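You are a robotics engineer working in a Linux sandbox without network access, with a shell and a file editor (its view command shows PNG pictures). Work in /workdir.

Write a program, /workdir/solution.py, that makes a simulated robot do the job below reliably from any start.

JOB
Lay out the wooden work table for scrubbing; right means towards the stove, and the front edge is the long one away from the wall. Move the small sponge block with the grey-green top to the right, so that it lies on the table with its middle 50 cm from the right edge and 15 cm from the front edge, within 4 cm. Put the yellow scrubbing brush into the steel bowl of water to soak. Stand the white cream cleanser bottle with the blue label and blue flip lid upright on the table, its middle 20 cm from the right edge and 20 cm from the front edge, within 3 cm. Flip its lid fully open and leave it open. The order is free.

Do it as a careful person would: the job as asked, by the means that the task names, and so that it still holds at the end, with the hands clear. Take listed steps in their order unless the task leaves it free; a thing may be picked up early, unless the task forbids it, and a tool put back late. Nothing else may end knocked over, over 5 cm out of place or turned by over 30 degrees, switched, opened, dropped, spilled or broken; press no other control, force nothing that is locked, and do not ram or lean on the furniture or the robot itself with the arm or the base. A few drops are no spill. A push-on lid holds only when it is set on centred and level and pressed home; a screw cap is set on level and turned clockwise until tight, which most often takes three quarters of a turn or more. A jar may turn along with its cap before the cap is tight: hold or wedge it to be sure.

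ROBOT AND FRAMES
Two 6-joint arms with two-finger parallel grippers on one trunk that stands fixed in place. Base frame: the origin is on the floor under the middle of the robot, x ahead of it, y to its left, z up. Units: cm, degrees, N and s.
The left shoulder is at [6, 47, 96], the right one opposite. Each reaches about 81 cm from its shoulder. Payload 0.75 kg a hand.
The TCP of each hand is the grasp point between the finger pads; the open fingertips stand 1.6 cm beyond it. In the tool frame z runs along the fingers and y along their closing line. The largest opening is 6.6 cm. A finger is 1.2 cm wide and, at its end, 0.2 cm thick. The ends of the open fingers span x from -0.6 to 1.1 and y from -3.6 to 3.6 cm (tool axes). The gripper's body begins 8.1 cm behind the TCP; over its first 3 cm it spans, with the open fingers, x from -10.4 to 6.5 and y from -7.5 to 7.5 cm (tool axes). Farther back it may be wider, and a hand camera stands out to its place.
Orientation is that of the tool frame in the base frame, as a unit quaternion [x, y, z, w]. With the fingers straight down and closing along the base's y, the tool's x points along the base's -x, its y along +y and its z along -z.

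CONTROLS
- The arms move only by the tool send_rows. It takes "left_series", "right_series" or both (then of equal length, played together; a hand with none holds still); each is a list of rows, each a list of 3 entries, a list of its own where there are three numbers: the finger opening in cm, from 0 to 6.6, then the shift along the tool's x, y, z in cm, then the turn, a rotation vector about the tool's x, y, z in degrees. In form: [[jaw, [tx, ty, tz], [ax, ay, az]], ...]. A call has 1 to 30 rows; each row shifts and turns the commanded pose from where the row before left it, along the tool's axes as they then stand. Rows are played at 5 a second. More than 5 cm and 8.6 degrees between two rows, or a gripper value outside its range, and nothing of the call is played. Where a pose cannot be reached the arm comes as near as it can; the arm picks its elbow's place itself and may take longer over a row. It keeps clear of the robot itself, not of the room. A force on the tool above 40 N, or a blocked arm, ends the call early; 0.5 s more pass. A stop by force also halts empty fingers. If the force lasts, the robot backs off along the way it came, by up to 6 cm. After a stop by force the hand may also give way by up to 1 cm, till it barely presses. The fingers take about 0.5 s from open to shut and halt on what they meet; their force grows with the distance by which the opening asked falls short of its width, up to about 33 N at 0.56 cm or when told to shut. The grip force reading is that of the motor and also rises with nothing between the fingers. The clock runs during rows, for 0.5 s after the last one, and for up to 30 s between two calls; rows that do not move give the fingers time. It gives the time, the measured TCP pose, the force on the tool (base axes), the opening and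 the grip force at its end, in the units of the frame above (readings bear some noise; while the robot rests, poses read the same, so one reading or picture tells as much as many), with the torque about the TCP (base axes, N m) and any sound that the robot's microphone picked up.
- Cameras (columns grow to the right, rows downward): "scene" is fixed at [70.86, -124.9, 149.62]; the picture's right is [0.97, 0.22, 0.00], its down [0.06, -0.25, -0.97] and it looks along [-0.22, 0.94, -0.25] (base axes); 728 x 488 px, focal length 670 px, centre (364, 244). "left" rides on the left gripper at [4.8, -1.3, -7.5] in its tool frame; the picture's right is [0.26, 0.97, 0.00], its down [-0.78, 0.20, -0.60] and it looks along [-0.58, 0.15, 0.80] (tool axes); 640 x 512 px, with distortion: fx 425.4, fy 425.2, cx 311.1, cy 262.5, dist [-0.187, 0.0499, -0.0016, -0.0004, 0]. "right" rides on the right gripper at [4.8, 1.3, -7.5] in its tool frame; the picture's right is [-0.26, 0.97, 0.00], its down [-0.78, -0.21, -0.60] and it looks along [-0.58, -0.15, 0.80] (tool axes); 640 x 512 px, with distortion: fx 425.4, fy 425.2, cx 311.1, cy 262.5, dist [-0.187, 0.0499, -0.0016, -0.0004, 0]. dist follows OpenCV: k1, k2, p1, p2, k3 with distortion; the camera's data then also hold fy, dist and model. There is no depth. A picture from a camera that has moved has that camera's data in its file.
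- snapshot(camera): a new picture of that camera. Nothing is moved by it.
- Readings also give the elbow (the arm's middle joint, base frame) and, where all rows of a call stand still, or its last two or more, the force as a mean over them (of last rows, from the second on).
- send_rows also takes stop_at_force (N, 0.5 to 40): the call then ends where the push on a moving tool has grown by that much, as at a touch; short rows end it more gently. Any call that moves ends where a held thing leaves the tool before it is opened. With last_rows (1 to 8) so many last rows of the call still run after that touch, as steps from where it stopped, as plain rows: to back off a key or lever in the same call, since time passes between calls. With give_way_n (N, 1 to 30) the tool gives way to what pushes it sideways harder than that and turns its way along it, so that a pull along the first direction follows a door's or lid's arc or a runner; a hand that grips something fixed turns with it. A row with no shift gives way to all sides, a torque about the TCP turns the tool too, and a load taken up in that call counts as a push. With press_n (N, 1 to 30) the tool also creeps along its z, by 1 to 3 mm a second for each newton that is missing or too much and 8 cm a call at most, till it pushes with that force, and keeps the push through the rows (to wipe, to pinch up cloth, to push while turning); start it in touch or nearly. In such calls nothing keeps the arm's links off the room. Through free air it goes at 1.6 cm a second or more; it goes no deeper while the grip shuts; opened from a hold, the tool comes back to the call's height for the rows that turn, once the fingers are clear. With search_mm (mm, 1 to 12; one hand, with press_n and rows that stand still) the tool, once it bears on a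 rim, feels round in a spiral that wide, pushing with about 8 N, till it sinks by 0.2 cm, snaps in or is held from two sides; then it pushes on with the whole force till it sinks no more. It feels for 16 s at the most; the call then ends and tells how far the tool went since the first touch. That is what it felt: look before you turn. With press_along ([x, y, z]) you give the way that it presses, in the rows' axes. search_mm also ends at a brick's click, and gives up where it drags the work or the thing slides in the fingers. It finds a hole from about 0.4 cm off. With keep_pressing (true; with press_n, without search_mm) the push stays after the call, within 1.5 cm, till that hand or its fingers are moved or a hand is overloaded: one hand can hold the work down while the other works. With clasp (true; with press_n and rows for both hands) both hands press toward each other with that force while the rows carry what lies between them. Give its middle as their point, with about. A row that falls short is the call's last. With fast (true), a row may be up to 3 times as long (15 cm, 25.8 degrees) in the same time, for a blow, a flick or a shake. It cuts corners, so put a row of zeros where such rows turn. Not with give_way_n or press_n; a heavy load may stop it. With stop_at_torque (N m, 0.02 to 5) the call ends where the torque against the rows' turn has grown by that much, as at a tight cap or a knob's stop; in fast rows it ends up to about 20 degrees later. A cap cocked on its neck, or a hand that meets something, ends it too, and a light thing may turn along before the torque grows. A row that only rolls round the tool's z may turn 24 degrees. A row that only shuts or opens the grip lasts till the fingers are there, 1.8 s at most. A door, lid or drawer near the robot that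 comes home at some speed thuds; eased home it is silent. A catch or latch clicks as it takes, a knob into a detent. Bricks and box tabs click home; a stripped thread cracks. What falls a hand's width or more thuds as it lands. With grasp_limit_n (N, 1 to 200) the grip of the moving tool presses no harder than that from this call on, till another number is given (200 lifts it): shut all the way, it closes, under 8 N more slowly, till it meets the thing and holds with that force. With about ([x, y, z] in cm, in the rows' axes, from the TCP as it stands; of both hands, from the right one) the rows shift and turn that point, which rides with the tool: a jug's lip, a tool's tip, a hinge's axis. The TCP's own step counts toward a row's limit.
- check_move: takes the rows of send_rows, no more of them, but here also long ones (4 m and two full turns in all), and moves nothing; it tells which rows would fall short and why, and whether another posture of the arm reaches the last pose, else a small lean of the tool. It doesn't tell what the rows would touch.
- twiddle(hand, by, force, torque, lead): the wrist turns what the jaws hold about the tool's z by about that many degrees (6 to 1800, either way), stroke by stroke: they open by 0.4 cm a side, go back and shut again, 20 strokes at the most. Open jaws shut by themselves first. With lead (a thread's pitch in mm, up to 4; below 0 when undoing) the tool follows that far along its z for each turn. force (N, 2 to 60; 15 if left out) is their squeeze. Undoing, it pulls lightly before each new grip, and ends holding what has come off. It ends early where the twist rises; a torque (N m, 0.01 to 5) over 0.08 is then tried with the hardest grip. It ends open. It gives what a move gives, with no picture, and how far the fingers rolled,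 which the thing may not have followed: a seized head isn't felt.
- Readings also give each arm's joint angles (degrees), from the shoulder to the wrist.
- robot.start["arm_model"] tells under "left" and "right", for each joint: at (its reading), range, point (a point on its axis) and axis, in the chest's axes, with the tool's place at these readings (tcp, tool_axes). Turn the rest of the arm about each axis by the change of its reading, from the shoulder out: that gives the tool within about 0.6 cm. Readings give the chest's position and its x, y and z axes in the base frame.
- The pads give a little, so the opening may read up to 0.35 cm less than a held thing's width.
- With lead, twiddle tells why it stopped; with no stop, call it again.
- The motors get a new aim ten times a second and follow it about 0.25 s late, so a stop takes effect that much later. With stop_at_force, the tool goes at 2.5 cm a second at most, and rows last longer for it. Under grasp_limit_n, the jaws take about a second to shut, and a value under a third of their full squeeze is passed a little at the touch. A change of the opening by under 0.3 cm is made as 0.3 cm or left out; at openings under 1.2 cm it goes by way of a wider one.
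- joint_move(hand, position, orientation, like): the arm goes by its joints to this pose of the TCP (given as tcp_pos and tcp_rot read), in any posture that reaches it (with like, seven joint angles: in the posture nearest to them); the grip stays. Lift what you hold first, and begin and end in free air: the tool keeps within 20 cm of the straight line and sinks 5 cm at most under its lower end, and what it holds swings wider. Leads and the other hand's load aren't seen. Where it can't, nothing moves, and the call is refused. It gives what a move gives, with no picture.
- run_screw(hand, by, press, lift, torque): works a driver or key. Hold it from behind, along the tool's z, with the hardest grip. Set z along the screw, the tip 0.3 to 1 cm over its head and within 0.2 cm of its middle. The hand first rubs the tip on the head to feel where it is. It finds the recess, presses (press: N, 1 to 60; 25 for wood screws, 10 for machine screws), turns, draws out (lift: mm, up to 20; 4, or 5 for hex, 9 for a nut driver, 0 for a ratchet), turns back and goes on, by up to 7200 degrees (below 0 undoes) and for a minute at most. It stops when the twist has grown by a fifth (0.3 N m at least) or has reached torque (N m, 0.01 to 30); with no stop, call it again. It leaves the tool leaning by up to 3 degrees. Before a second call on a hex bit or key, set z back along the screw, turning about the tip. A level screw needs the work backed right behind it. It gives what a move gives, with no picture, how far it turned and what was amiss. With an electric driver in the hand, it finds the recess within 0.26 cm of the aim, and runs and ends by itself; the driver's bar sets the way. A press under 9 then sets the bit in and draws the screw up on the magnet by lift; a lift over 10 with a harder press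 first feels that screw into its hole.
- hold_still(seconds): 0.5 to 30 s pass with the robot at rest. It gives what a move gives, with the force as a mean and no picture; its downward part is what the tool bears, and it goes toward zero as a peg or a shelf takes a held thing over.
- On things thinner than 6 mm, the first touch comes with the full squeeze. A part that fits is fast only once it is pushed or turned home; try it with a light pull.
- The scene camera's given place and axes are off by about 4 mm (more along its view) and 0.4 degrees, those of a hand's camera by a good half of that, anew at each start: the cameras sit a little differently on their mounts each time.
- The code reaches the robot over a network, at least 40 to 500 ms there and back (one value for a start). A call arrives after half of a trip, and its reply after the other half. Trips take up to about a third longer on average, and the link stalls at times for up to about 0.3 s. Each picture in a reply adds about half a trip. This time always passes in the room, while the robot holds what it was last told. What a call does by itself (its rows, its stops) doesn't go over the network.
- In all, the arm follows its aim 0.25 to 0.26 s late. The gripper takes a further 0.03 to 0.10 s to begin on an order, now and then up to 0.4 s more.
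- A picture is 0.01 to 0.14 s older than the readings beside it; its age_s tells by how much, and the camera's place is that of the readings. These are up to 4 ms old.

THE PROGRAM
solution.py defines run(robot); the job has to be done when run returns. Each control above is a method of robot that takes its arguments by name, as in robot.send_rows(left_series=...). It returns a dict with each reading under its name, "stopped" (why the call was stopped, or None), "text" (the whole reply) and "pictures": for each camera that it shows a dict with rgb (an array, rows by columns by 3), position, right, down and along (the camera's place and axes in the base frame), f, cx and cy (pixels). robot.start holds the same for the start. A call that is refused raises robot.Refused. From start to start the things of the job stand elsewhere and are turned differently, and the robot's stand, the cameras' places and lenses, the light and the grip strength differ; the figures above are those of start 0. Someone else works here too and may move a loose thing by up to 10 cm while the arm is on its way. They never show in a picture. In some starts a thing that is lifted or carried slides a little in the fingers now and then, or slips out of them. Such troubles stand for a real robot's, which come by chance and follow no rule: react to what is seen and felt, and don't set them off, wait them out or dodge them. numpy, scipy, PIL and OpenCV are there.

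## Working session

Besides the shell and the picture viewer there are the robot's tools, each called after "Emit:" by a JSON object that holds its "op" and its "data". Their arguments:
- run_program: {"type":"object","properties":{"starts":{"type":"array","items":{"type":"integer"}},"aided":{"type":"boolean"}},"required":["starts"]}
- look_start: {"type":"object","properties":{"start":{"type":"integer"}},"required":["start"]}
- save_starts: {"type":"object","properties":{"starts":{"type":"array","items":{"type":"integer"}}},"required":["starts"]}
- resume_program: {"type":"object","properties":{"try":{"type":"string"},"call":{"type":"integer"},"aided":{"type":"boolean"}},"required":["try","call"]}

Start 0 reads:
t: 0.0
left_tcp_pos: [30.02, 47.02, 115.83]
left_tcp_rot: [0.001, 1.0, -0.001, -0.003]
left_ft_force: [0.6, 0.3, -1.9]
left_moment: [0.02, -0.04, 0.03]
left_gripper_width: 6.6
left_finger_force: 0.1
left_joint angles: [-0.1, -19.3, 0.0, 90.8, 0.1, 108.9, -0.3]
left_elbow: [1.68, 47.01, 126.3]
right_tcp_pos: [30.05, -47.05, 115.8]
right_tcp_rot: [0.0, 1.0, -0.001, -0.003]
right_ft_force: [-0.7, 0.4, -0.3]
right_moment: [0.01, -0.04, 0.03]
right_gripper_width: 6.6
right_finger_force: 0.1
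right_joint angles: [0.0, -19.3, 0.0, 90.8, -0.1, 108.9, -0.1]
right_elbow: [1.7, -47.02, 126.3]
chest position: [-0.0, -0.01, 96.01]
chest axes: [[1.0, 0.0, 0.0], [0.0, 1.0, 0.0], [0.0, 0.0, 1.0]]
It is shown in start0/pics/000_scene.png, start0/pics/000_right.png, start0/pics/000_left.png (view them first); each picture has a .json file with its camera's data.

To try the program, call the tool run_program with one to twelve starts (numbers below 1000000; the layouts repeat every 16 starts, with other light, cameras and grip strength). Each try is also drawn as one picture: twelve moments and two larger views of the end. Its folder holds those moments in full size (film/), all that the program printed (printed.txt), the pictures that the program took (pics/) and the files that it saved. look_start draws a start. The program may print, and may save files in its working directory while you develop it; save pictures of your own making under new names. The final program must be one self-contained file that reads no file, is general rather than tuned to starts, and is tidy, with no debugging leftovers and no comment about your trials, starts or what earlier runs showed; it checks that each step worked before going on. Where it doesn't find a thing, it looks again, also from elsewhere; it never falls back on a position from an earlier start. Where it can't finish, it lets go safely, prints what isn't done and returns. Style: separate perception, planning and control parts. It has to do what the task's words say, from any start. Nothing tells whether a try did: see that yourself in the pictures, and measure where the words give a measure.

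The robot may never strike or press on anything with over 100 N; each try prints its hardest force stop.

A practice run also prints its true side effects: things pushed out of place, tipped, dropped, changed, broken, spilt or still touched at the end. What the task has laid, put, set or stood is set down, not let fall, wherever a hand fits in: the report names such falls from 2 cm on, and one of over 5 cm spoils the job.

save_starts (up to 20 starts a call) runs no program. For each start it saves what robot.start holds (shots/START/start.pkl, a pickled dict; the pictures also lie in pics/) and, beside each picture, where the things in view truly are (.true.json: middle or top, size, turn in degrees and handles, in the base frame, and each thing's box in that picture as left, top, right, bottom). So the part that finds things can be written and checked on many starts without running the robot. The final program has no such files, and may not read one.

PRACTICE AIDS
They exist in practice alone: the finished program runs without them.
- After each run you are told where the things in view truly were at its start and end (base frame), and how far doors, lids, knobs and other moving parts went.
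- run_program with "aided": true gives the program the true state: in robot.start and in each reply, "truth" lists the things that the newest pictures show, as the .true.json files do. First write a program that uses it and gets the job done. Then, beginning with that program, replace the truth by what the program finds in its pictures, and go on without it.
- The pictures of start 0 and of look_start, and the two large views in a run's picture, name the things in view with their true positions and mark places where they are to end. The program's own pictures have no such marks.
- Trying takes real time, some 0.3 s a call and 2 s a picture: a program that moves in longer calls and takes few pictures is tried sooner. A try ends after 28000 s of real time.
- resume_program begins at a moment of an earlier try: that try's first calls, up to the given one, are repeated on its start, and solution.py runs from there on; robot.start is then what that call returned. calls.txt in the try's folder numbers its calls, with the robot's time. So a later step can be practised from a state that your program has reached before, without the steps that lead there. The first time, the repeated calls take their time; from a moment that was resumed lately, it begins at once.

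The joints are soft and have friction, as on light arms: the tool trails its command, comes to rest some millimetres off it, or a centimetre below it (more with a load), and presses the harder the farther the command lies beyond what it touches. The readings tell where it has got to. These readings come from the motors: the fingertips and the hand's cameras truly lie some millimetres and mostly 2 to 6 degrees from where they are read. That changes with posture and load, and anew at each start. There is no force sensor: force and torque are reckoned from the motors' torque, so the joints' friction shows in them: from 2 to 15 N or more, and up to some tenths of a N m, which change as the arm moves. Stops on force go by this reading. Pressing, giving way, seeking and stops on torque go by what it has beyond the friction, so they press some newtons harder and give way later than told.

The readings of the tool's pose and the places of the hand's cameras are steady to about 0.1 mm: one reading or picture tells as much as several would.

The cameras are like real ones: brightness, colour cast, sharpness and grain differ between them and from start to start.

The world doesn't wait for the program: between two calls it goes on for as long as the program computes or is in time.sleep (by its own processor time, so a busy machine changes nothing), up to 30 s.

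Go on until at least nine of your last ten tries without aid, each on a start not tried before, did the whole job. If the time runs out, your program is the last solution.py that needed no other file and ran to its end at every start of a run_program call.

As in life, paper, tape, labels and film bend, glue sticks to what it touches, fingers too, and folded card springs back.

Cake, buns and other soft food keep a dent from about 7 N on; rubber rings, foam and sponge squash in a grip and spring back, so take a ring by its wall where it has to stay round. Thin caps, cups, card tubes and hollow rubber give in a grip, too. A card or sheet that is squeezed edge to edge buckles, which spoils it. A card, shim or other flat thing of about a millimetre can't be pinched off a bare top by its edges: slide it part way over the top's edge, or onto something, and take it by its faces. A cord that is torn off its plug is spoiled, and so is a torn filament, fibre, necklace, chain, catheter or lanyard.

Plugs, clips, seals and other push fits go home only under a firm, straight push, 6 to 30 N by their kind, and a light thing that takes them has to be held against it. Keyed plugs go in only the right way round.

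```bash
cd /workdir; ls -laR . | head -60; cat start0/pics/*.json
```

```text
.:
total 16
drwxr-xr-x  4 agent agent 4096 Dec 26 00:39 .
drwxr-xr-x 22 root  root  4096 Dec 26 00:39 ..
drwxr-xr-x  2 agent agent 4096 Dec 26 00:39 pics
drwxr-xr-x  3 agent agent 4096 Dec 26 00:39 start0

./pics:
total 8
drwxr-xr-x 2 agent agent 4096 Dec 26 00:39 .
drwxr-xr-x 4 agent agent 4096 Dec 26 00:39 ..

./start0:
total 12
drwxr-xr-x 3 agent agent 4096 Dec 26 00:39 .
drwxr-xr-x 4 agent agent 4096 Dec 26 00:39 ..
drwxr-xr-x 2 agent agent 4096 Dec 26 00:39 pics

./start0/pics:
total 1148
drwxr-xr-x 2 agent agent   4096 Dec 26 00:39 .
drwxr-xr-x 3 agent agent   4096 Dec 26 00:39 ..
-rw-r--r-- 1 agent agent    274 Jan  1  1970 000_left.json
-rw-r--r-- 1 agent agent 352191 Jan  1  1970 000_left.png
-rw-r--r-- 1 agent agent    277 Jan  1  1970 000_right.json
-rw-r--r-- 1 agent agent 366196 Jan  1  1970 000_right.png
-rw-r--r-- 1 agent agent    195 Jan  1  1970 000_scene.json
-rw-r--r-- 1 agent agent 433799 Jan  1  1970 000_scene.png
{"position": [25.32, 45.71, 123.39], "right": [-0.2533, 0.9674, 0.001], "down": [0.7807, 0.2039, 0.5907], "along": [0.5712, 0.1504, -0.8069], "f": 425.4, "cx": 311.1, "cy": 262.5, "fy": 425.2, "dist": [-0.187, 0.0499, -0.0016, -0.0004, 0], "model": "radial", "age_s": 0.034}{"position": [25.26, -45.73, 123.41], "right": [0.2565, 0.9665, -0.0031], "down": [0.7799, -0.205, 0.5913], "along": [0.5708, -0.1541, -0.8064], "f": 425.4, "cx": 311.1, "cy": 262.5, "fy": 425.2, "dist": [-0.187, 0.0499, -0.0016, -0.0004, 0], "model": "radial", "age_s": 0.043}{"position": [70.86, -124.9, 149.62], "right": [0.9744, 0.2247, 0.0], "down": [0.0568, -0.2466, -0.9675], "along": [-0.2174, 0.9427, -0.253], "f": 670.4, "cx": 364.0, "cy": 244.0, "age_s": 0.046}
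```

View /workdir/start0/pics/000_scene.png

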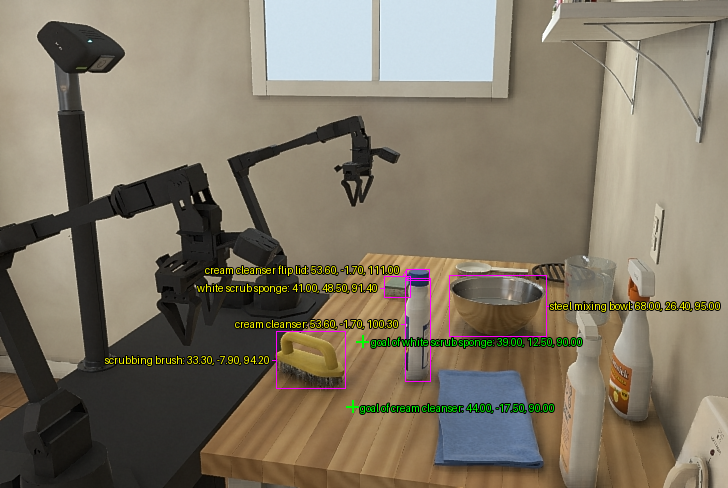

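View /workdir/start0/pics/000_right.png

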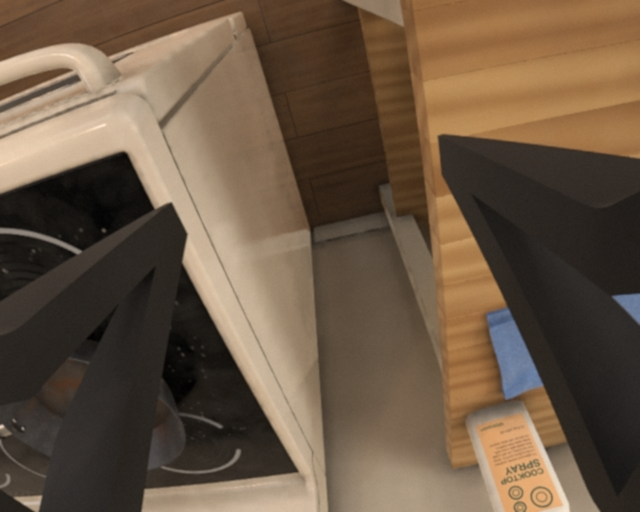

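View /workdir/start0/pics/000_left.png

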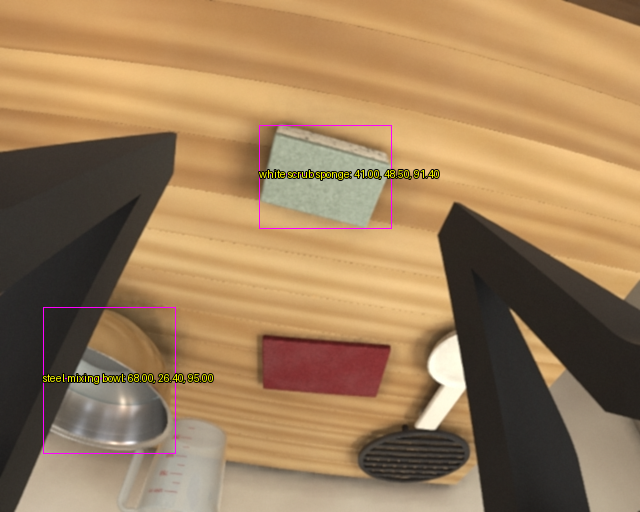

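Emit:
{"op": "save_starts", "data": {"starts": [0,1,2,3,4,5,6,7,8,9,10,11,12,13,14,15]}}

```text
shots/0: start.pkl, pics/000_scene.true.json, pics/000_right.true.json, pics/000_left.true.json
shots/1: start.pkl, pics/000_scene.true.json, pics/000_right.true.json, pics/000_left.true.json
shots/2: start.pkl, pics/000_scene.true.json, pics/000_right.true.json, pics/000_left.true.json
shots/3: start.pkl, pics/000_scene.true.json, pics/000_right.true.json, pics/000_left.true.json
shots/4: start.pkl, pics/000_scene.true.json, pics/000_right.true.json, pics/000_left.true.json
shots/5: start.pkl, pics/000_scene.true.json, pics/000_right.true.json, pics/000_left.true.json
shots/6: start.pkl, pics/000_scene.true.json, pics/000_right.true.json, pics/000_left.true.json
shots/7: start.pkl, pics/000_scene.true.json, pics/000_right.true.json, pics/000_left.true.json
shots/8: start.pkl, pics/000_scene.true.json, pics/000_right.true.json, pics/000_left.true.json
shots/9: start.pkl, pics/000_scene.true.json, pics/000_right.true.json, pics/000_left.true.json
shots/10: start.pkl, pics/000_scene.true.json, pics/000_right.true.json, pics/000_left.true.json
shots/11: start.pkl, pics/000_scene.true.json, pics/000_right.true.json, pics/000_left.true.json
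shots/12: start.pkl, pics/000_scene.true.json, pics/000_right.true.json, pics/000_left.true.json
shots/13: start.pkl, pics/000_scene.true.json, pics/000_right.true.json, pics/000_left.true.json
shots/14: start.pkl, pics/000_scene.true.json, pics/000_right.true.json, pics/000_left.true.json
shots/15: start.pkl, pics/000_scene.true.json, pics/000_right.true.json, pics/000_left.true.json
```

```bash
cd /workdir; nproc; free -g; python3 -c "import sys,numpy,scipy,cv2,PIL;print(sys.version,numpy.__version__,scipy.__version__,cv2.__version__,PIL.__version__)"; pip list 2>/dev/null
```

```text
2
               total        used        free      shared  buff/cache   available
Mem:               3           0           3           0           0           3
Swap:              0           0           0
3.13.15 (main, Aug  5 2026, 12:25:43) [GCC 15.3.0] 2.3.5 1.16.1 4.12.0 12.3.0
```

```bash
cd /workdir; ls shots/0 shots/0/pics; cat shots/0/pics/*.true.json; python3 -c "
import pickle,pprint
d=pickle.load(open('shots/0/start.pkl','rb'))
for k,v in d.items():
    if k=='pictures':
        for c,p in v.items(): print(c,{a:(b if a!='rgb' else b.shape) for a,b in p.items()})
    else: print(k); pprint.pprint(v,width=200)
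"
```

```text
shots/0:
pics
start.pkl

shots/0/pics:
000_left.json
000_left.png
000_left.true.json
000_right.json
000_right.png
000_right.true.json
000_scene.json
000_scene.png
000_scene.true.json
{"time_s": 0.0, "things": [{"name": "white scrub sponge", "centre": [41.0, 48.5, 91.4], "corners": [[44.3, 52.8, 92.7], [38.5, 53.3, 92.6], [37.7, 44.2, 92.6], [43.5, 43.7, 92.6]], "top_z": 92.7, "box": [259, 125, 391, 228]}, {"name": "work table", "top": [61.0, 23.5, 90.0], "size": [120.0, 72.0], "yaw": -90.0}, {"name": "scrubbing brush", "centre": [33.3, -7.9, 94.2], "size": [16.3, 6.3, 8.4], "yaw": -24.0, "tilt": 0, "foot_top_z": [90.0, 98.4], "handles": [[32.4, -7.5, 97.5]]}, {"name": "steel mixing bowl", "centre": [68.0, 26.4, 95.0], "size": [22.0, 21.7, 10.0], "yaw": 91.0, "tilt": 0, "foot_top_z": [90.0, 100.0], "box": [43, 307, 175, 453]}, {"name": "cream cleanser", "centre": [53.6, -1.7, 100.3], "size": [8.0, 4.6, 20.5], "yaw": -90.0, "tilt": 0, "foot_top_z": [90.0, 110.5]}, {"name": "cream cleanser flip lid", "centre": [53.6, -1.7, 111.0], "handles": [[51.4, -1.7, 110.7]], "moves": "turns", "axis": [0.0, 1.0, 0.0], "pivot": [55.6, -1.7, 110.7], "now": -0.0, "shut_open": [0.0, 150.0]}]}{"time_s": 0.0, "things": [{"name": "white scrub sponge", "centre": [41.0, 48.5, 91.4], "corners": [[44.3, 52.8, 92.7], [38.5, 53.3, 92.6], [37.7, 44.2, 92.6], [43.5, 43.7, 92.6]], "top_z": 92.7}, {"name": "work table", "top": [61.0, 23.5, 90.0], "size": [120.0, 72.0], "yaw": -90.0}, {"name": "scrubbing brush", "centre": [33.3, -7.9, 94.2], "size": [16.3, 6.3, 8.4], "yaw": -24.0, "tilt": 0, "foot_top_z": [90.0, 98.4], "handles": [[32.4, -7.5, 97.5]]}, {"name": "steel mixing bowl", "centre": [68.0, 26.4, 95.0], "size": [22.0, 21.7, 10.0], "yaw": 91.0, "tilt": 0, "foot_top_z": [90.0, 100.0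]}, {"name": "cream cleanser", "centre": [53.6, -1.7, 100.3], "size": [8.0, 4.6, 20.5], "yaw": -90.0, "tilt": 0, "foot_top_z": [90.0, 110.5]}, {"name": "cream cleanser flip lid", "centre": [53.6, -1.7, 111.0], "handles": [[51.4, -1.7, 110.7]], "moves": "turns", "axis": [0.0, 1.0, 0.0], "pivot": [55.6, -1.7, 110.7], "now": -0.0, "shut_open": [0.0, 150.0]}]}{"time_s": 0.0, "things": [{"name": "white scrub sponge", "centre": [41.0, 48.5, 91.4], "corners": [[44.3, 52.8, 92.7], [38.5, 53.3, 92.6], [37.7, 44.2, 92.6], [43.5, 43.7, 92.6]], "top_z": 92.7, "box": [384, 276, 410, 297]}, {"name": "work table", "top": [61.0, 23.5, 90.0], "size": [120.0, 72.0], "yaw": -90.0}, {"name": "scrubbing brush", "centre": [33.3, -7.9, 94.2], "size": [16.3, 6.3, 8.4], "yaw": -24.0, "tilt": 0, "foot_top_z": [90.0, 98.4], "handles": [[32.4, -7.5, 97.5]], "box": [276, 331, 345, 388]}, {"name": "steel mixing bowl", "centre": [68.0, 26.4, 95.0], "size": [22.0, 21.7, 10.0], "yaw": 91.0, "tilt": 0, "foot_top_z": [90.0, 100.0], "box": [449, 275, 546, 336]}, {"name": "cream cleanser", "centre": [53.6, -1.7, 100.3], "size": [8.0, 4.6, 20.5], "yaw": -90.0, "tilt": 0, "foot_top_z": [90.0, 110.5], "box": [405, 278, 430, 381]}, {"name": "cream cleanser flip lid", "centre": [53.6, -1.7, 111.0], "handles": [[51.4, -1.7, 110.7]], "moves": "turns", "axis": [0.0, 1.0, 0.0], "pivot": [55.6, -1.7, 110.7], "now": -0.0, "shut_open": [0.0, 150.0], "box": [406, 269, 429, 280]}]}stopped
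None
text
('t: 0.0\n'
 'left_tcp_pos: [30.02, 47.02, 115.83]\n'
 'left_tcp_rot: [0.001, 1.0, -0.001, -0.003]\n'
 'left_ft_force: [0.6, 0.3, -1.9]\n'
 'left_moment: [0.02, -0.04, 0.03]\n'
 'left_gripper_width: 6.6\n'
 'left_finger_force: 0.1\n'
 'left_joint angles: [-0.1, -19.3, 0.0, 90.8, 0.1, 108.9, -0.3]\n'
 'left_elbow: [1.68, 47.01, 126.3]\n'
 'right_tcp_pos: [30.05, -47.05, 115.8]\n'
 'right_tcp_rot: [0.0, 1.0, -0.001, -0.003]\n'
 'right_ft_force: [-0.7, 0.4, -0.3]\n'
 'right_moment: [0.01, -0.04, 0.03]\n'
 'right_gripper_width: 6.6\n'
 'right_finger_force: 0.1\n'
 'right_joint angles: [0.0, -19.3, 0.0, 90.8, -0.1, 108.9, -0.1]\n'
 'right_elbow: [1.7, -47.02, 126.3]\n'
 'chest position: [-0.0, -0.01, 96.01]\n'
 'chest axes: [[1.0, 0.0, 0.0], [0.0, 1.0, 0.0], [0.0, 0.0, 1.0]]')
t
0.0
left_tcp_pos
[30.02, 47.02, 115.83]
left_tcp_rot
[0.001, 1.0, -0.001, -0.003]
left_ft_force
[0.6, 0.3, -1.9]
left_moment
[0.02, -0.04, 0.03]
left_gripper_width
6.6
left_finger_force
0.1
left_joint angles
[-0.1, -19.3, 0.0, 90.8, 0.1, 108.9, -0.3]
left_elbow
[1.68, 47.01, 126.3]
right_tcp_pos
[30.05, -47.05, 115.8]
right_tcp_rot
[0.0, 1.0, -0.001, -0.003]
right_ft_force
[-0.7, 0.4, -0.3]
right_moment
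[0.01, -0.04, 0.03]
right_gripper_width
6.6
right_finger_force
0.1
right_joint angles
[0.0, -19.3, 0.0, 90.8, -0.1, 108.9, -0.1]
right_elbow
[1.7, -47.02, 126.3]
chest position
[-0.0, -0.01, 96.01]
chest axes
[[1.0, 0.0, 0.0], [0.0, 1.0, 0.0], [0.0, 0.0, 1.0]]
scene {'position': array([  70.86, -124.9 ,  149.62]), 'right': array([0.9744, 0.2247, 0.    ]), 'down': array([ 0.0568, -0.2466, -0.9675]), 'along': array([-0.2174,  0.9427, -0.253 ]), 'f': 670.4, 'cx': 364.0, 'cy': 244.0, 'age_s': 0.046, 'rgb': (488, 728, 3)}
right {'position': array([ 25.26, -45.73, 123.41]), 'right': array([ 0.2565,  0.9665, -0.0031]), 'down': array([ 0.7799, -0.205 ,  0.5913]), 'along': array([ 0.5708, -0.1541, -0.8064]), 'f': 425.4, 'cx': 311.1, 'cy': 262.5, 'fy': 425.2, 'dist': array([-0.187 ,  0.0499, -0.0016, -0.0004,  0.    ]), 'model': 'radial', 'age_s': 0.043, 'rgb': (512, 640, 3)}
left {'position': array([ 25.32,  45.71, 123.39]), 'right': array([-0.2533,  0.9674,  0.001 ]), 'down': array([0.7807, 0.2039, 0.5907]), 'along': array([ 0.5712,  0.1504, -0.8069]), 'f': 425.4, 'cx': 311.1, 'cy': 262.5, 'fy': 425.2, 'dist': array([-0.187 ,  0.0499, -0.0016, -0.0004,  0.    ]), 'model': 'radial', 'age_s': 0.034, 'rgb': (512, 640, 3)}
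arm_model
{'left': {'at': [-0.11, -19.31, 0.0, 90.84, 0.08, 108.91, -0.25],
          'axis': [[0.0, 0.0, -1.0], [-0.0019, 1.0, 0.0], [0.0, 0.0, 0.0], [-0.0019, 1.0, 0.0], [-0.9485, -0.0018, -0.3169], [-0.0015, 1.0, -0.0013], [0.0077, 0.0014, 1.0]],
          'point': [[6.0, 47.0, -4.8], [6.0, 47.0, 0.0], [6.0, 47.0, 0.0], [1.7, 46.99, 30.28], [20.67, 47.03, 36.62], [30.15, 47.05, 39.79], [30.07, 47.03, 29.31]],
          'range': [[-175.0, 175.0], [-104.0, 70.0], [0.0, 0.0], [2.0, 178.0], [-175.0, 175.0], [-105.0, 126.0], [-175.0, 175.0]],
          'slides': [False, False, False, False, False, False, False],
          'tcp': [30.01, 47.02, 19.81],
          'tool_axes': [[-1.0, 0.0021, 0.0069], [0.0021, 1.0, -0.0014], [-0.0069, -0.0014, -1.0]]},
 'right': {'at': [-0.01, -19.27, 0.0, 90.8, -0.1, 108.91, -0.1],
           'axis': [[0.0, 0.0, 1.0], [0.0002, 1.0, 0.0], [0.0, 0.0, 0.0], [0.0002, 1.0, 0.0], [0.9485, -0.0002, 0.3168], [0.0008, 1.0, -0.0017], [-0.0076, -0.0017, -1.0]],
           'point': [[6.0, -47.0, -4.81], [6.0, -47.0, 0.0], [6.0, -47.0, 0.0], [1.72, -47.0, 30.28], [20.69, -47.0, 36.62], [30.17, -47.01, 39.79], [30.09, -47.02, 29.31]],
           'range': [[-175.0, 175.0], [-104.0, 70.0], [0.0, 0.0], [2.0, 178.0], [-175.0, 175.0], [-105.0, 126.0], [-175.0, 175.0]],
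           'slides': [False, False, False, False, False, False, False],
           'tcp': [30.03, -47.04, 19.81],
           'tool_axes': [[-1.0, -0.0001, 0.0068], [-0.0001, 1.0, -0.0017], [-0.0068, -0.0017, -1.0]]}}
```

```bash
cd /workdir; python3 -c "
import json,pickle
for s in range(16):
    t=json.load(open(f'shots/{s}/pics/000_scene.true.json'))['things']
    d=pickle.load(open(f'shots/{s}/start.pkl','rb'))
    print('---',s, d['pictures']['scene']['position'], d['pictures']['scene']['along'], d['pictures']['scene']['f'], d['chest position'], d['left_tcp_pos'], d['right_tcp_pos'])
    for x in t:
        print('   ',{k:v for k,v in x.items() if k not in ('box','moves','shut_open','foot_top_z','tilt')})
"
python3 -c "
from PIL import Image
ims=[Image.open(f'/workdir/shots/{s}/pics/000_scene.png') for s in range(16)]
for k in range(4):
    W=Image.new('RGB',(728*2,488*2))
    for i in range(4): W.paste(ims[k*4+i],((i%2)*728,(i//2)*488))
    W.save(f'/workdir/pics/scene_{k}.png')
"
```

```text
--- 0 [  70.86 -124.9   149.62] [-0.2174  0.9427 -0.253 ] 670.4 [-0.0, -0.01, 96.01] [30.02, 47.02, 115.83] [30.05, -47.05, 115.8]
    {'name': 'white scrub sponge', 'centre': [41.0, 48.5, 91.4], 'corners': [[44.3, 52.8, 92.7], [38.5, 53.3, 92.6], [37.7, 44.2, 92.6], [43.5, 43.7, 92.6]], 'top_z': 92.7}
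    {'name': 'work table', 'top': [61.0, 23.5, 90.0], 'size': [120.0, 72.0], 'yaw': -90.0}
    {'name': 'scrubbing brush', 'centre': [33.3, -7.9, 94.2], 'size': [16.3, 6.3, 8.4], 'yaw': -24.0, 'handles': [[32.4, -7.5, 97.5]]}
    {'name': 'steel mixing bowl', 'centre': [68.0, 26.4, 95.0], 'size': [22.0, 21.7, 10.0], 'yaw': 91.0}
    {'name': 'cream cleanser', 'centre': [53.6, -1.7, 100.3], 'size': [8.0, 4.6, 20.5], 'yaw': -90.0}
    {'name': 'cream cleanser flip lid', 'centre': [53.6, -1.7, 111.0], 'handles': [[51.4, -1.7, 110.7]], 'axis': [0.0, 1.0, 0.0], 'pivot': [55.6, -1.7, 110.7], 'now': -0.0}
--- 1 [ 48.71  97.38 129.89] [-0.1273 -0.9512 -0.281 ] 493.0 [-0.0, -0.01, 96.0] [30.01, 46.95, 115.84] [30.03, -47.02, 115.8]
    {'name': 'white scrub sponge', 'centre': [41.0, 48.5, 91.4], 'corners': [[44.3, 52.8, 92.7], [38.5, 53.3, 92.6], [37.7, 44.2, 92.6], [43.5, 43.7, 92.6]], 'top_z': 92.7}
    {'name': 'scrubbing brush', 'centre': [32.4, -22.7, 94.2], 'size': [16.3, 6.3, 8.4], 'yaw': 17.0, 'handles': [[31.5, -23.0, 97.5]]}
    {'name': 'steel mixing bowl', 'centre': [59.8, 29.4, 95.0], 'size': [22.0, 21.7, 10.0], 'yaw': 11.0}
    {'name': 'cream cleanser', 'centre': [50.1, 0.7, 100.3], 'size': [8.0, 4.6, 20.5], 'yaw': -90.0}
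    {'name': 'cream cleanser flip lid', 'centre': [50.1, 0.7, 111.0], 'handles': [[47.9, 0.7, 110.7]], 'axis': [0.0, 1.0, 0.0], 'pivot': [52.1, 0.7, 110.7], 'now': -0.0}
--- 2 [ 42.12 -93.53 142.26] [-0.0728  0.9547 -0.2885] 670.4 [-0.0, -0.01, 96.02] [30.03, 47.02, 115.76] [30.08, -47.01, 115.82]
    {'name': 'white scrub sponge', 'centre': [41.0, 48.5, 91.4], 'corners': [[44.3, 52.8, 92.7], [38.5, 53.3, 92.6], [37.7, 44.2, 92.6], [43.5, 43.7, 92.6]], 'top_z': 92.7}
    {'name': 'scrubbing brush', 'centre': [30.7, -13.0, 94.2], 'size': [16.3, 6.3, 8.4], 'yaw': 72.0, 'handles': [[30.4, -13.9, 97.5]]}
    {'name': 'steel mixing bowl', 'centre': [58.9, 21.7, 95.0], 'size': [22.0, 21.7, 10.0], 'yaw': -155.0}
    {'name': 'cream cleanser', 'centre': [47.3, 0.1, 100.3], 'size': [8.0, 4.6, 20.5], 'yaw': -90.0}
    {'name': 'cream cleanser flip lid', 'centre': [47.3, 0.1, 111.0], 'handles': [[45.1, 0.1, 110.7]], 'axis': [0.0, 1.0, 0.0], 'pivot': [49.3, 0.1, 110.7], 'now': -0.0}
--- 3 [ 46.75 -96.01 132.72] [ 0.0129  0.9793 -0.2022] 670.4 [-0.0, -0.0, 96.0] [30.02, 47.06, 115.77] [30.06, -47.01, 115.79]
    {'name': 'white scrub sponge', 'centre': [46.0, 43.5, 91.4], 'corners': [[49.3, 47.8, 92.7], [43.5, 48.3, 92.6], [42.7, 39.2, 92.6], [48.5, 38.7, 92.6]], 'top_z': 92.7}
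    {'name': 'work table', 'top': [66.0, 18.5, 90.0], 'size': [120.0, 72.0], 'yaw': -90.0}
    {'name': 'scrubbing brush', 'centre': [49.1, -20.4, 94.2], 'size': [16.3, 6.3, 8.4], 'yaw': -113.0, 'handles': [[49.5, -19.5, 97.5]]}
    {'name': 'steel mixing bowl', 'centre': [69.8, 19.8, 95.0], 'size': [22.0, 21.7, 10.0], 'yaw': 66.0}
    {'name': 'cream cleanser', 'centre': [51.4, -5.6, 100.3], 'size': [8.0, 4.6, 20.5], 'yaw': -90.0}
    {'name': 'cream cleanser flip lid', 'centre': [51.4, -5.6, 111.0], 'handles': [[49.2, -5.6, 110.7]], 'axis': [0.0, 1.0, 0.0], 'pivot': [53.4, -5.6, 110.7], 'now': -0.0}
--- 4 [ 56.37 -92.33 137.14] [-0.138   0.9617 -0.2366] 670.4 [0.0, 0.01, 96.0] [30.05, 47.02, 115.81] [30.01, -46.99, 115.83]
    {'name': 'white scrub sponge', 'centre': [46.0, 43.5, 91.4], 'corners': [[49.3, 47.8, 92.7], [43.5, 48.3, 92.6], [42.7, 39.2, 92.6], [48.5, 38.7, 92.6]], 'top_z': 92.7}
    {'name': 'work table', 'top': [66.0, 18.5, 90.0], 'size': [120.0, 72.0], 'yaw': -90.0}
    {'name': 'scrubbing brush', 'centre': [39.9, -13.5, 94.2], 'size': [16.3, 6.3, 8.4], 'yaw': 41.0, 'handles': [[39.2, -14.1, 97.5]]}
    {'name': 'steel mixing bowl', 'centre': [66.5, 24.4, 95.0], 'size': [22.0, 21.7, 10.0], 'yaw': 63.0}
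    {'name': 'cream cleanser', 'centre': [51.9, -6.7, 100.3], 'size': [8.0, 4.6, 20.5], 'yaw': -90.0}
    {'name': 'cream cleanser flip lid', 'centre': [51.9, -6.7, 111.0], 'handles': [[49.7, -6.7, 110.7]], 'axis': [0.0, 1.0, 0.0], 'pivot': [53.9, -6.7, 110.7], 'now': -0.0}
--- 5 [ 47.1  -91.29 149.24] [-0.0605  0.9137 -0.4019] 641.2 [0.01, 0.01, 96.03] [30.03, 47.06, 115.78] [30.09, -46.94, 115.8]
    {'name': 'white scrub sponge', 'centre': [41.0, 48.5, 91.4], 'corners': [[44.3, 52.8, 92.7], [38.5, 53.3, 92.6], [37.7, 44.2, 92.6], [43.5, 43.7, 92.6]], 'top_z': 92.7}
    {'name': 'work table', 'top': [61.0, 23.5, 90.0], 'size': [120.0, 72.0], 'yaw': -90.0}
    {'name': 'scrubbing brush', 'centre': [47.1, -23.8, 94.2], 'size': [16.3, 6.3, 8.4], 'yaw': 141.0, 'handles': [[47.8, -24.4, 97.5]]}
    {'name': 'steel mixing bowl', 'centre': [53.1, 23.5, 95.0], 'size': [22.0, 21.7, 10.0], 'yaw': 43.0}
    {'name': 'cream cleanser', 'centre': [49.7, -1.6, 100.3], 'size': [8.0, 4.6, 20.5], 'yaw': -90.0}
    {'name': 'cream cleanser flip lid', 'centre': [49.7, -1.6, 111.0], 'handles': [[47.5, -1.6, 110.7]], 'axis': [0.0, 1.0, 0.0], 'pivot': [51.7, -1.6, 110.7], 'now': -0.0}
--- 6 [ 82.88 -81.89 153.81] [-0.4297  0.8142 -0.3904] 630.8 [-0.01, -0.01, 95.99] [30.04, 46.99, 115.75] [30.04, -46.97, 115.84]
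    {'name': 'white scrub sponge', 'centre': [46.0, 48.5, 91.4], 'corners': [[49.3, 52.8, 92.7], [43.5, 53.3, 92.6], [42.7, 44.2, 92.6], [48.5, 43.7, 92.6]], 'top_z': 92.7}
    {'name': 'scrubbing brush', 'centre': [33.4, -10.9, 94.2], 'size': [16.3, 6.3, 8.4], 'yaw': -79.0, 'handles': [[33.3, -9.9, 97.5]]}
    {'name': 'steel mixing bowl', 'centre': [70.0, 20.9, 95.0], 'size': [22.0, 21.7, 10.0], 'yaw': -65.0}
    {'name': 'cream cleanser', 'centre': [51.8, 2.0, 100.3], 'size': [8.0, 4.6, 20.5], 'yaw': -90.0}
    {'name': 'cream cleanser flip lid', 'centre': [51.8, 2.0, 111.0], 'handles': [[49.6, 2.0, 110.7]], 'axis': [0.0, 1.0, 0.0], 'pivot': [53.8, 2.0, 110.7], 'now': -0.0}
--- 7 [ 67.47 121.36 165.61] [-0.2465 -0.8461 -0.4726] 670.4 [-0.01, 0.02, 95.98] [30.0, 47.01, 115.84] [30.05, -47.02, 115.81]
    {'name': 'white scrub sponge', 'centre': [41.0, 48.5, 91.4], 'corners': [[44.3, 52.8, 92.7], [38.5, 53.3, 92.6], [37.7, 44.2, 92.6], [43.5, 43.7, 92.6]], 'top_z': 92.7}
    {'name': 'scrubbing brush', 'centre': [38.7, -21.9, 94.2], 'size': [16.3, 6.3, 8.4], 'yaw': -155.0, 'handles': [[39.6, -21.5, 97.5]]}
    {'name': 'steel mixing bowl', 'centre': [57.4, 30.5, 95.0], 'size': [22.0, 21.7, 10.0], 'yaw': -78.0}
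    {'name': 'cream cleanser', 'centre': [51.5, -0.9, 100.3], 'size': [8.0, 4.6, 20.5], 'yaw': -90.0}
    {'name': 'cream cleanser flip lid', 'centre': [51.5, -0.9, 111.0], 'handles': [[49.3, -0.9, 110.7]], 'axis': [0.0, 1.0, 0.0], 'pivot': [53.5, -0.9, 110.7], 'now': -0.0}
--- 8 [ -8.18  82.83 135.2 ] [ 0.5636 -0.7663 -0.3084] 539.7 [0.01, 0.0, 95.99] [30.06, 47.01, 115.8] [30.02, -46.95, 115.86]
    {'name': 'white scrub sponge', 'centre': [41.0, 48.5, 91.4], 'corners': [[44.3, 52.8, 92.7], [38.5, 53.3, 92.6], [37.7, 44.2, 92.6], [43.5, 43.7, 92.6]], 'top_z': 92.7}
    {'name': 'scrubbing brush', 'centre': [37.2, -15.1, 94.2], 'size': [16.3, 6.3, 8.4], 'yaw': -116.0, 'handles': [[37.7, -14.3, 97.5]]}
    {'name': 'steel mixing bowl', 'centre': [56.6, 19.8, 95.0], 'size': [22.0, 21.7, 10.0], 'yaw': 67.0}
    {'name': 'cream cleanser', 'centre': [48.6, -0.2, 100.3], 'size': [8.0, 4.6, 20.5], 'yaw': -90.0}
    {'name': 'cream cleanser flip lid', 'centre': [48.6, -0.2, 111.0], 'handles': [[46.4, -0.2, 110.7]], 'axis': [0.0, 1.0, 0.0], 'pivot': [50.6, -0.2, 110.7], 'now': -0.0}
    {'name': 'left table drawer', 'centre': [48.2, 50.5, 76.7], 'handles': [[24.2, 50.5, 79.5]], 'axis': [-1.0, 0.0, 0.0], 'now': 0.0}
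--- 9 [ 57.99  92.64 144.5 ] [-0.2326 -0.8676 -0.4395] 472.1 [-0.0, -0.0, 96.0] [30.04, 47.0, 115.84] [30.03, -47.02, 115.84]
    {'name': 'white scrub sponge', 'centre': [41.0, 48.5, 91.4], 'corners': [[44.3, 52.8, 92.7], [38.5, 53.3, 92.6], [37.7, 44.2, 92.6], [43.5, 43.7, 92.6]], 'top_z': 92.7}
    {'name': 'scrubbing brush', 'centre': [31.1, -24.3, 94.2], 'size': [16.3, 6.3, 8.4], 'yaw': 5.0, 'handles': [[30.1, -24.4, 97.5]]}
    {'name': 'steel mixing bowl', 'centre': [62.2, 27.7, 95.0], 'size': [22.0, 21.7, 10.0], 'yaw': 3.0}
    {'name': 'cream cleanser', 'centre': [46.8, -1.4, 100.3], 'size': [8.0, 4.6, 20.5], 'yaw': -90.0}
    {'name': 'cream cleanser flip lid', 'centre': [46.8, -1.4, 111.0], 'handles': [[44.6, -1.4, 110.7]], 'axis': [0.0, 1.0, 0.0], 'pivot': [48.8, -1.4, 110.7], 'now': -0.0}
--- 10 [ 85.18 -84.62 131.02] [-0.4787  0.8638 -0.1572] 594.5 [0.02, -0.01, 96.0] [30.07, 46.98, 115.78] [30.08, -46.99, 115.83]
    {'name': 'white scrub sponge', 'centre': [46.0, 43.5, 91.4], 'corners': [[49.3, 47.8, 92.7], [43.5, 48.3, 92.6], [42.7, 39.2, 92.6], [48.5, 38.7, 92.6]], 'top_z': 92.7}
    {'name': 'scrubbing brush', 'centre': [34.6, -14.1, 94.2], 'size': [16.3, 6.3, 8.4], 'yaw': -120.0, 'handles': [[35.0, -13.3, 97.5]]}
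    {'name': 'steel mixing bowl', 'centre': [68.4, 19.0, 95.0], 'size': [22.0, 21.7, 10.0], 'yaw': -111.0}
    {'name': 'cream cleanser', 'centre': [56.0, -3.9, 100.3], 'size': [8.0, 4.6, 20.5], 'yaw': -90.0}
    {'name': 'cream cleanser flip lid', 'centre': [56.0, -3.9, 111.0], 'handles': [[53.8, -3.9, 110.7]], 'axis': [0.0, 1.0, 0.0], 'pivot': [58.0, -3.9, 110.7], 'now': -0.0}
--- 11 [ 60.65 -88.32 149.82] [-0.261   0.8949 -0.362 ] 670.4 [0.0, -0.01, 95.99] [30.07, 47.03, 115.81] [30.06, -46.99, 115.83]
    {'name': 'white scrub sponge', 'centre': [41.0, 48.5, 91.4], 'corners': [[44.3, 52.8, 92.7], [38.5, 53.3, 92.6], [37.7, 44.2, 92.6], [43.5, 43.7, 92.6]], 'top_z': 92.7}
    {'name': 'work table', 'top': [61.0, 23.5, 90.0], 'size': [120.0, 72.0], 'yaw': -90.0}
    {'name': 'scrubbing brush', 'centre': [33.6, -3.6, 94.2], 'size': [16.3, 6.3, 8.4], 'yaw': -169.0, 'handles': [[34.6, -3.5, 97.5]]}
    {'name': 'steel mixing bowl', 'centre': [52.0, 19.4, 95.0], 'size': [22.0, 21.7, 10.0], 'yaw': -69.0}
    {'name': 'cream cleanser', 'centre': [49.1, -0.2, 100.3], 'size': [8.0, 4.6, 20.5], 'yaw': -90.0}
    {'name': 'cream cleanser flip lid', 'centre': [49.1, -0.2, 111.0], 'handles': [[46.9, -0.2, 110.7]], 'axis': [0.0, 1.0, 0.0], 'pivot': [51.1, -0.2, 110.7], 'now': -0.0}
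--- 12 [ 69.68 -86.87 148.33] [-0.3274  0.8669 -0.3759] 670.4 [0.01, 0.01, 95.99] [30.04, 47.0, 115.77] [30.05, -46.97, 115.8]
    {'name': 'white scrub sponge', 'centre': [46.0, 43.5, 91.4], 'corners': [[49.3, 47.8, 92.7], [43.5, 48.3, 92.6], [42.7, 39.2, 92.6], [48.5, 38.7, 92.6]], 'top_z': 92.7}
    {'name': 'scrubbing brush', 'centre': [53.7, -16.3, 94.2], 'size': [16.3, 6.3, 8.4], 'yaw': 179.0, 'handles': [[54.7, -16.3, 97.5]]}
    {'name': 'steel mixing bowl', 'centre': [61.3, 15.6, 95.0], 'size': [22.0, 21.7, 10.0], 'yaw': 107.0}
    {'name': 'cream cleanser', 'centre': [55.8, -5.3, 100.3], 'size': [8.0, 4.6, 20.5], 'yaw': -90.0}
    {'name': 'cream cleanser flip lid', 'centre': [55.8, -5.3, 111.0], 'handles': [[53.6, -5.3, 110.7]], 'axis': [0.0, 1.0, 0.0], 'pivot': [57.8, -5.3, 110.7], 'now': -0.0}
--- 13 [ 69.95  92.91 141.29] [-0.3299 -0.8606 -0.388 ] 503.8 [0.0, 0.01, 96.0] [30.05, 47.03, 115.82] [30.09, -46.94, 115.81]
    {'name': 'white scrub sponge', 'centre': [41.0, 48.5, 91.4], 'corners': [[44.3, 52.8, 92.7], [38.5, 53.3, 92.6], [37.7, 44.2, 92.6], [43.5, 43.7, 92.6]], 'top_z': 92.7}
    {'name': 'scrubbing brush', 'centre': [38.7, -14.8, 94.2], 'size': [16.3, 6.3, 8.4], 'yaw': 36.0, 'handles': [[38.0, -15.4, 97.5]]}
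    {'name': 'steel mixing bowl', 'centre': [64.8, 23.1, 95.0], 'size': [22.0, 21.7, 10.0], 'yaw': 128.0}
    {'name': 'cream cleanser', 'centre': [53.6, -0.1, 100.3], 'size': [8.0, 4.6, 20.5], 'yaw': -90.0}
    {'name': 'cream cleanser flip lid', 'centre': [53.6, -0.1, 111.0], 'handles': [[51.4, -0.1, 110.7]], 'axis': [0.0, 1.0, 0.0], 'pivot': [55.6, -0.1, 110.7], 'now': -0.0}
--- 14 [ 79.01  89.4  129.71] [-0.499  -0.8289 -0.2527] 522.9 [0.03, 0.01, 96.0] [30.05, 46.96, 115.84] [30.05, -47.0, 115.82]
    {'name': 'white scrub sponge', 'centre': [41.0, 48.5, 91.4], 'corners': [[44.3, 52.8, 92.7], [38.5, 53.3, 92.6], [37.7, 44.2, 92.6], [43.5, 43.7, 92.6]], 'top_z': 92.7}
    {'name': 'work table', 'top': [61.0, 23.5, 90.0], 'size': [120.0, 72.0], 'yaw': -90.0}
    {'name': 'scrubbing brush', 'centre': [35.5, -2.7, 94.2], 'size': [16.3, 6.3, 8.4], 'yaw': -27.0, 'handles': [[34.7, -2.3, 97.5]]}
    {'name': 'steel mixing bowl', 'centre': [53.2, 21.6, 95.0], 'size': [22.0, 21.7, 10.0], 'yaw': 149.0}
    {'name': 'cream cleanser', 'centre': [53.9, -0.9, 100.3], 'size': [8.0, 4.6, 20.5], 'yaw': -90.0}
    {'name': 'cream cleanser flip lid', 'centre': [53.9, -0.9, 111.0], 'handles': [[51.7, -0.9, 110.7]], 'axis': [0.0, 1.0, 0.0], 'pivot': [55.9, -0.9, 110.7], 'now': -0.0}
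--- 15 [ 86.28 -87.55 130.06] [-0.5276  0.8317 -0.1728] 670.4 [-0.0, 0.01, 95.99] [30.03, 46.99, 115.85] [30.06, -47.0, 115.84]
    {'name': 'white scrub sponge', 'centre': [41.0, 43.5, 91.4], 'corners': [[44.3, 47.8, 92.7], [38.5, 48.3, 92.6], [37.7, 39.2, 92.6], [43.5, 38.7, 92.6]], 'top_z': 92.7}
    {'name': 'work table', 'top': [61.0, 18.5, 90.0], 'size': [120.0, 72.0], 'yaw': -90.0}
    {'name': 'scrubbing brush', 'centre': [49.6, -19.5, 94.2], 'size': [16.3, 6.3, 8.4], 'yaw': 59.0, 'handles': [[49.1, -20.3, 97.5]]}
    {'name': 'steel mixing bowl', 'centre': [66.0, 21.0, 95.0], 'size': [22.0, 21.7, 10.0], 'yaw': 77.0}
    {'name': 'cream cleanser', 'centre': [51.7, -3.2, 100.3], 'size': [8.0, 4.6, 20.5], 'yaw': -90.0}
    {'name': 'cream cleanser flip lid', 'centre': [51.7, -3.2, 111.0], 'handles': [[49.5, -3.2, 110.7]], 'axis': [0.0, 1.0, 0.0], 'pivot': [53.7, -3.2, 110.7], 'now': -0.0}
    {'name': 'scouring pad', 'centre': [67.0, 48.5, 90.5], 'corners': [[72.7, 41.6, 90.5], [71.1, 56.4, 90.5], [61.3, 55.4, 90.5], [62.9, 40.6, 90.4]], 'top_z': 90.9}
```

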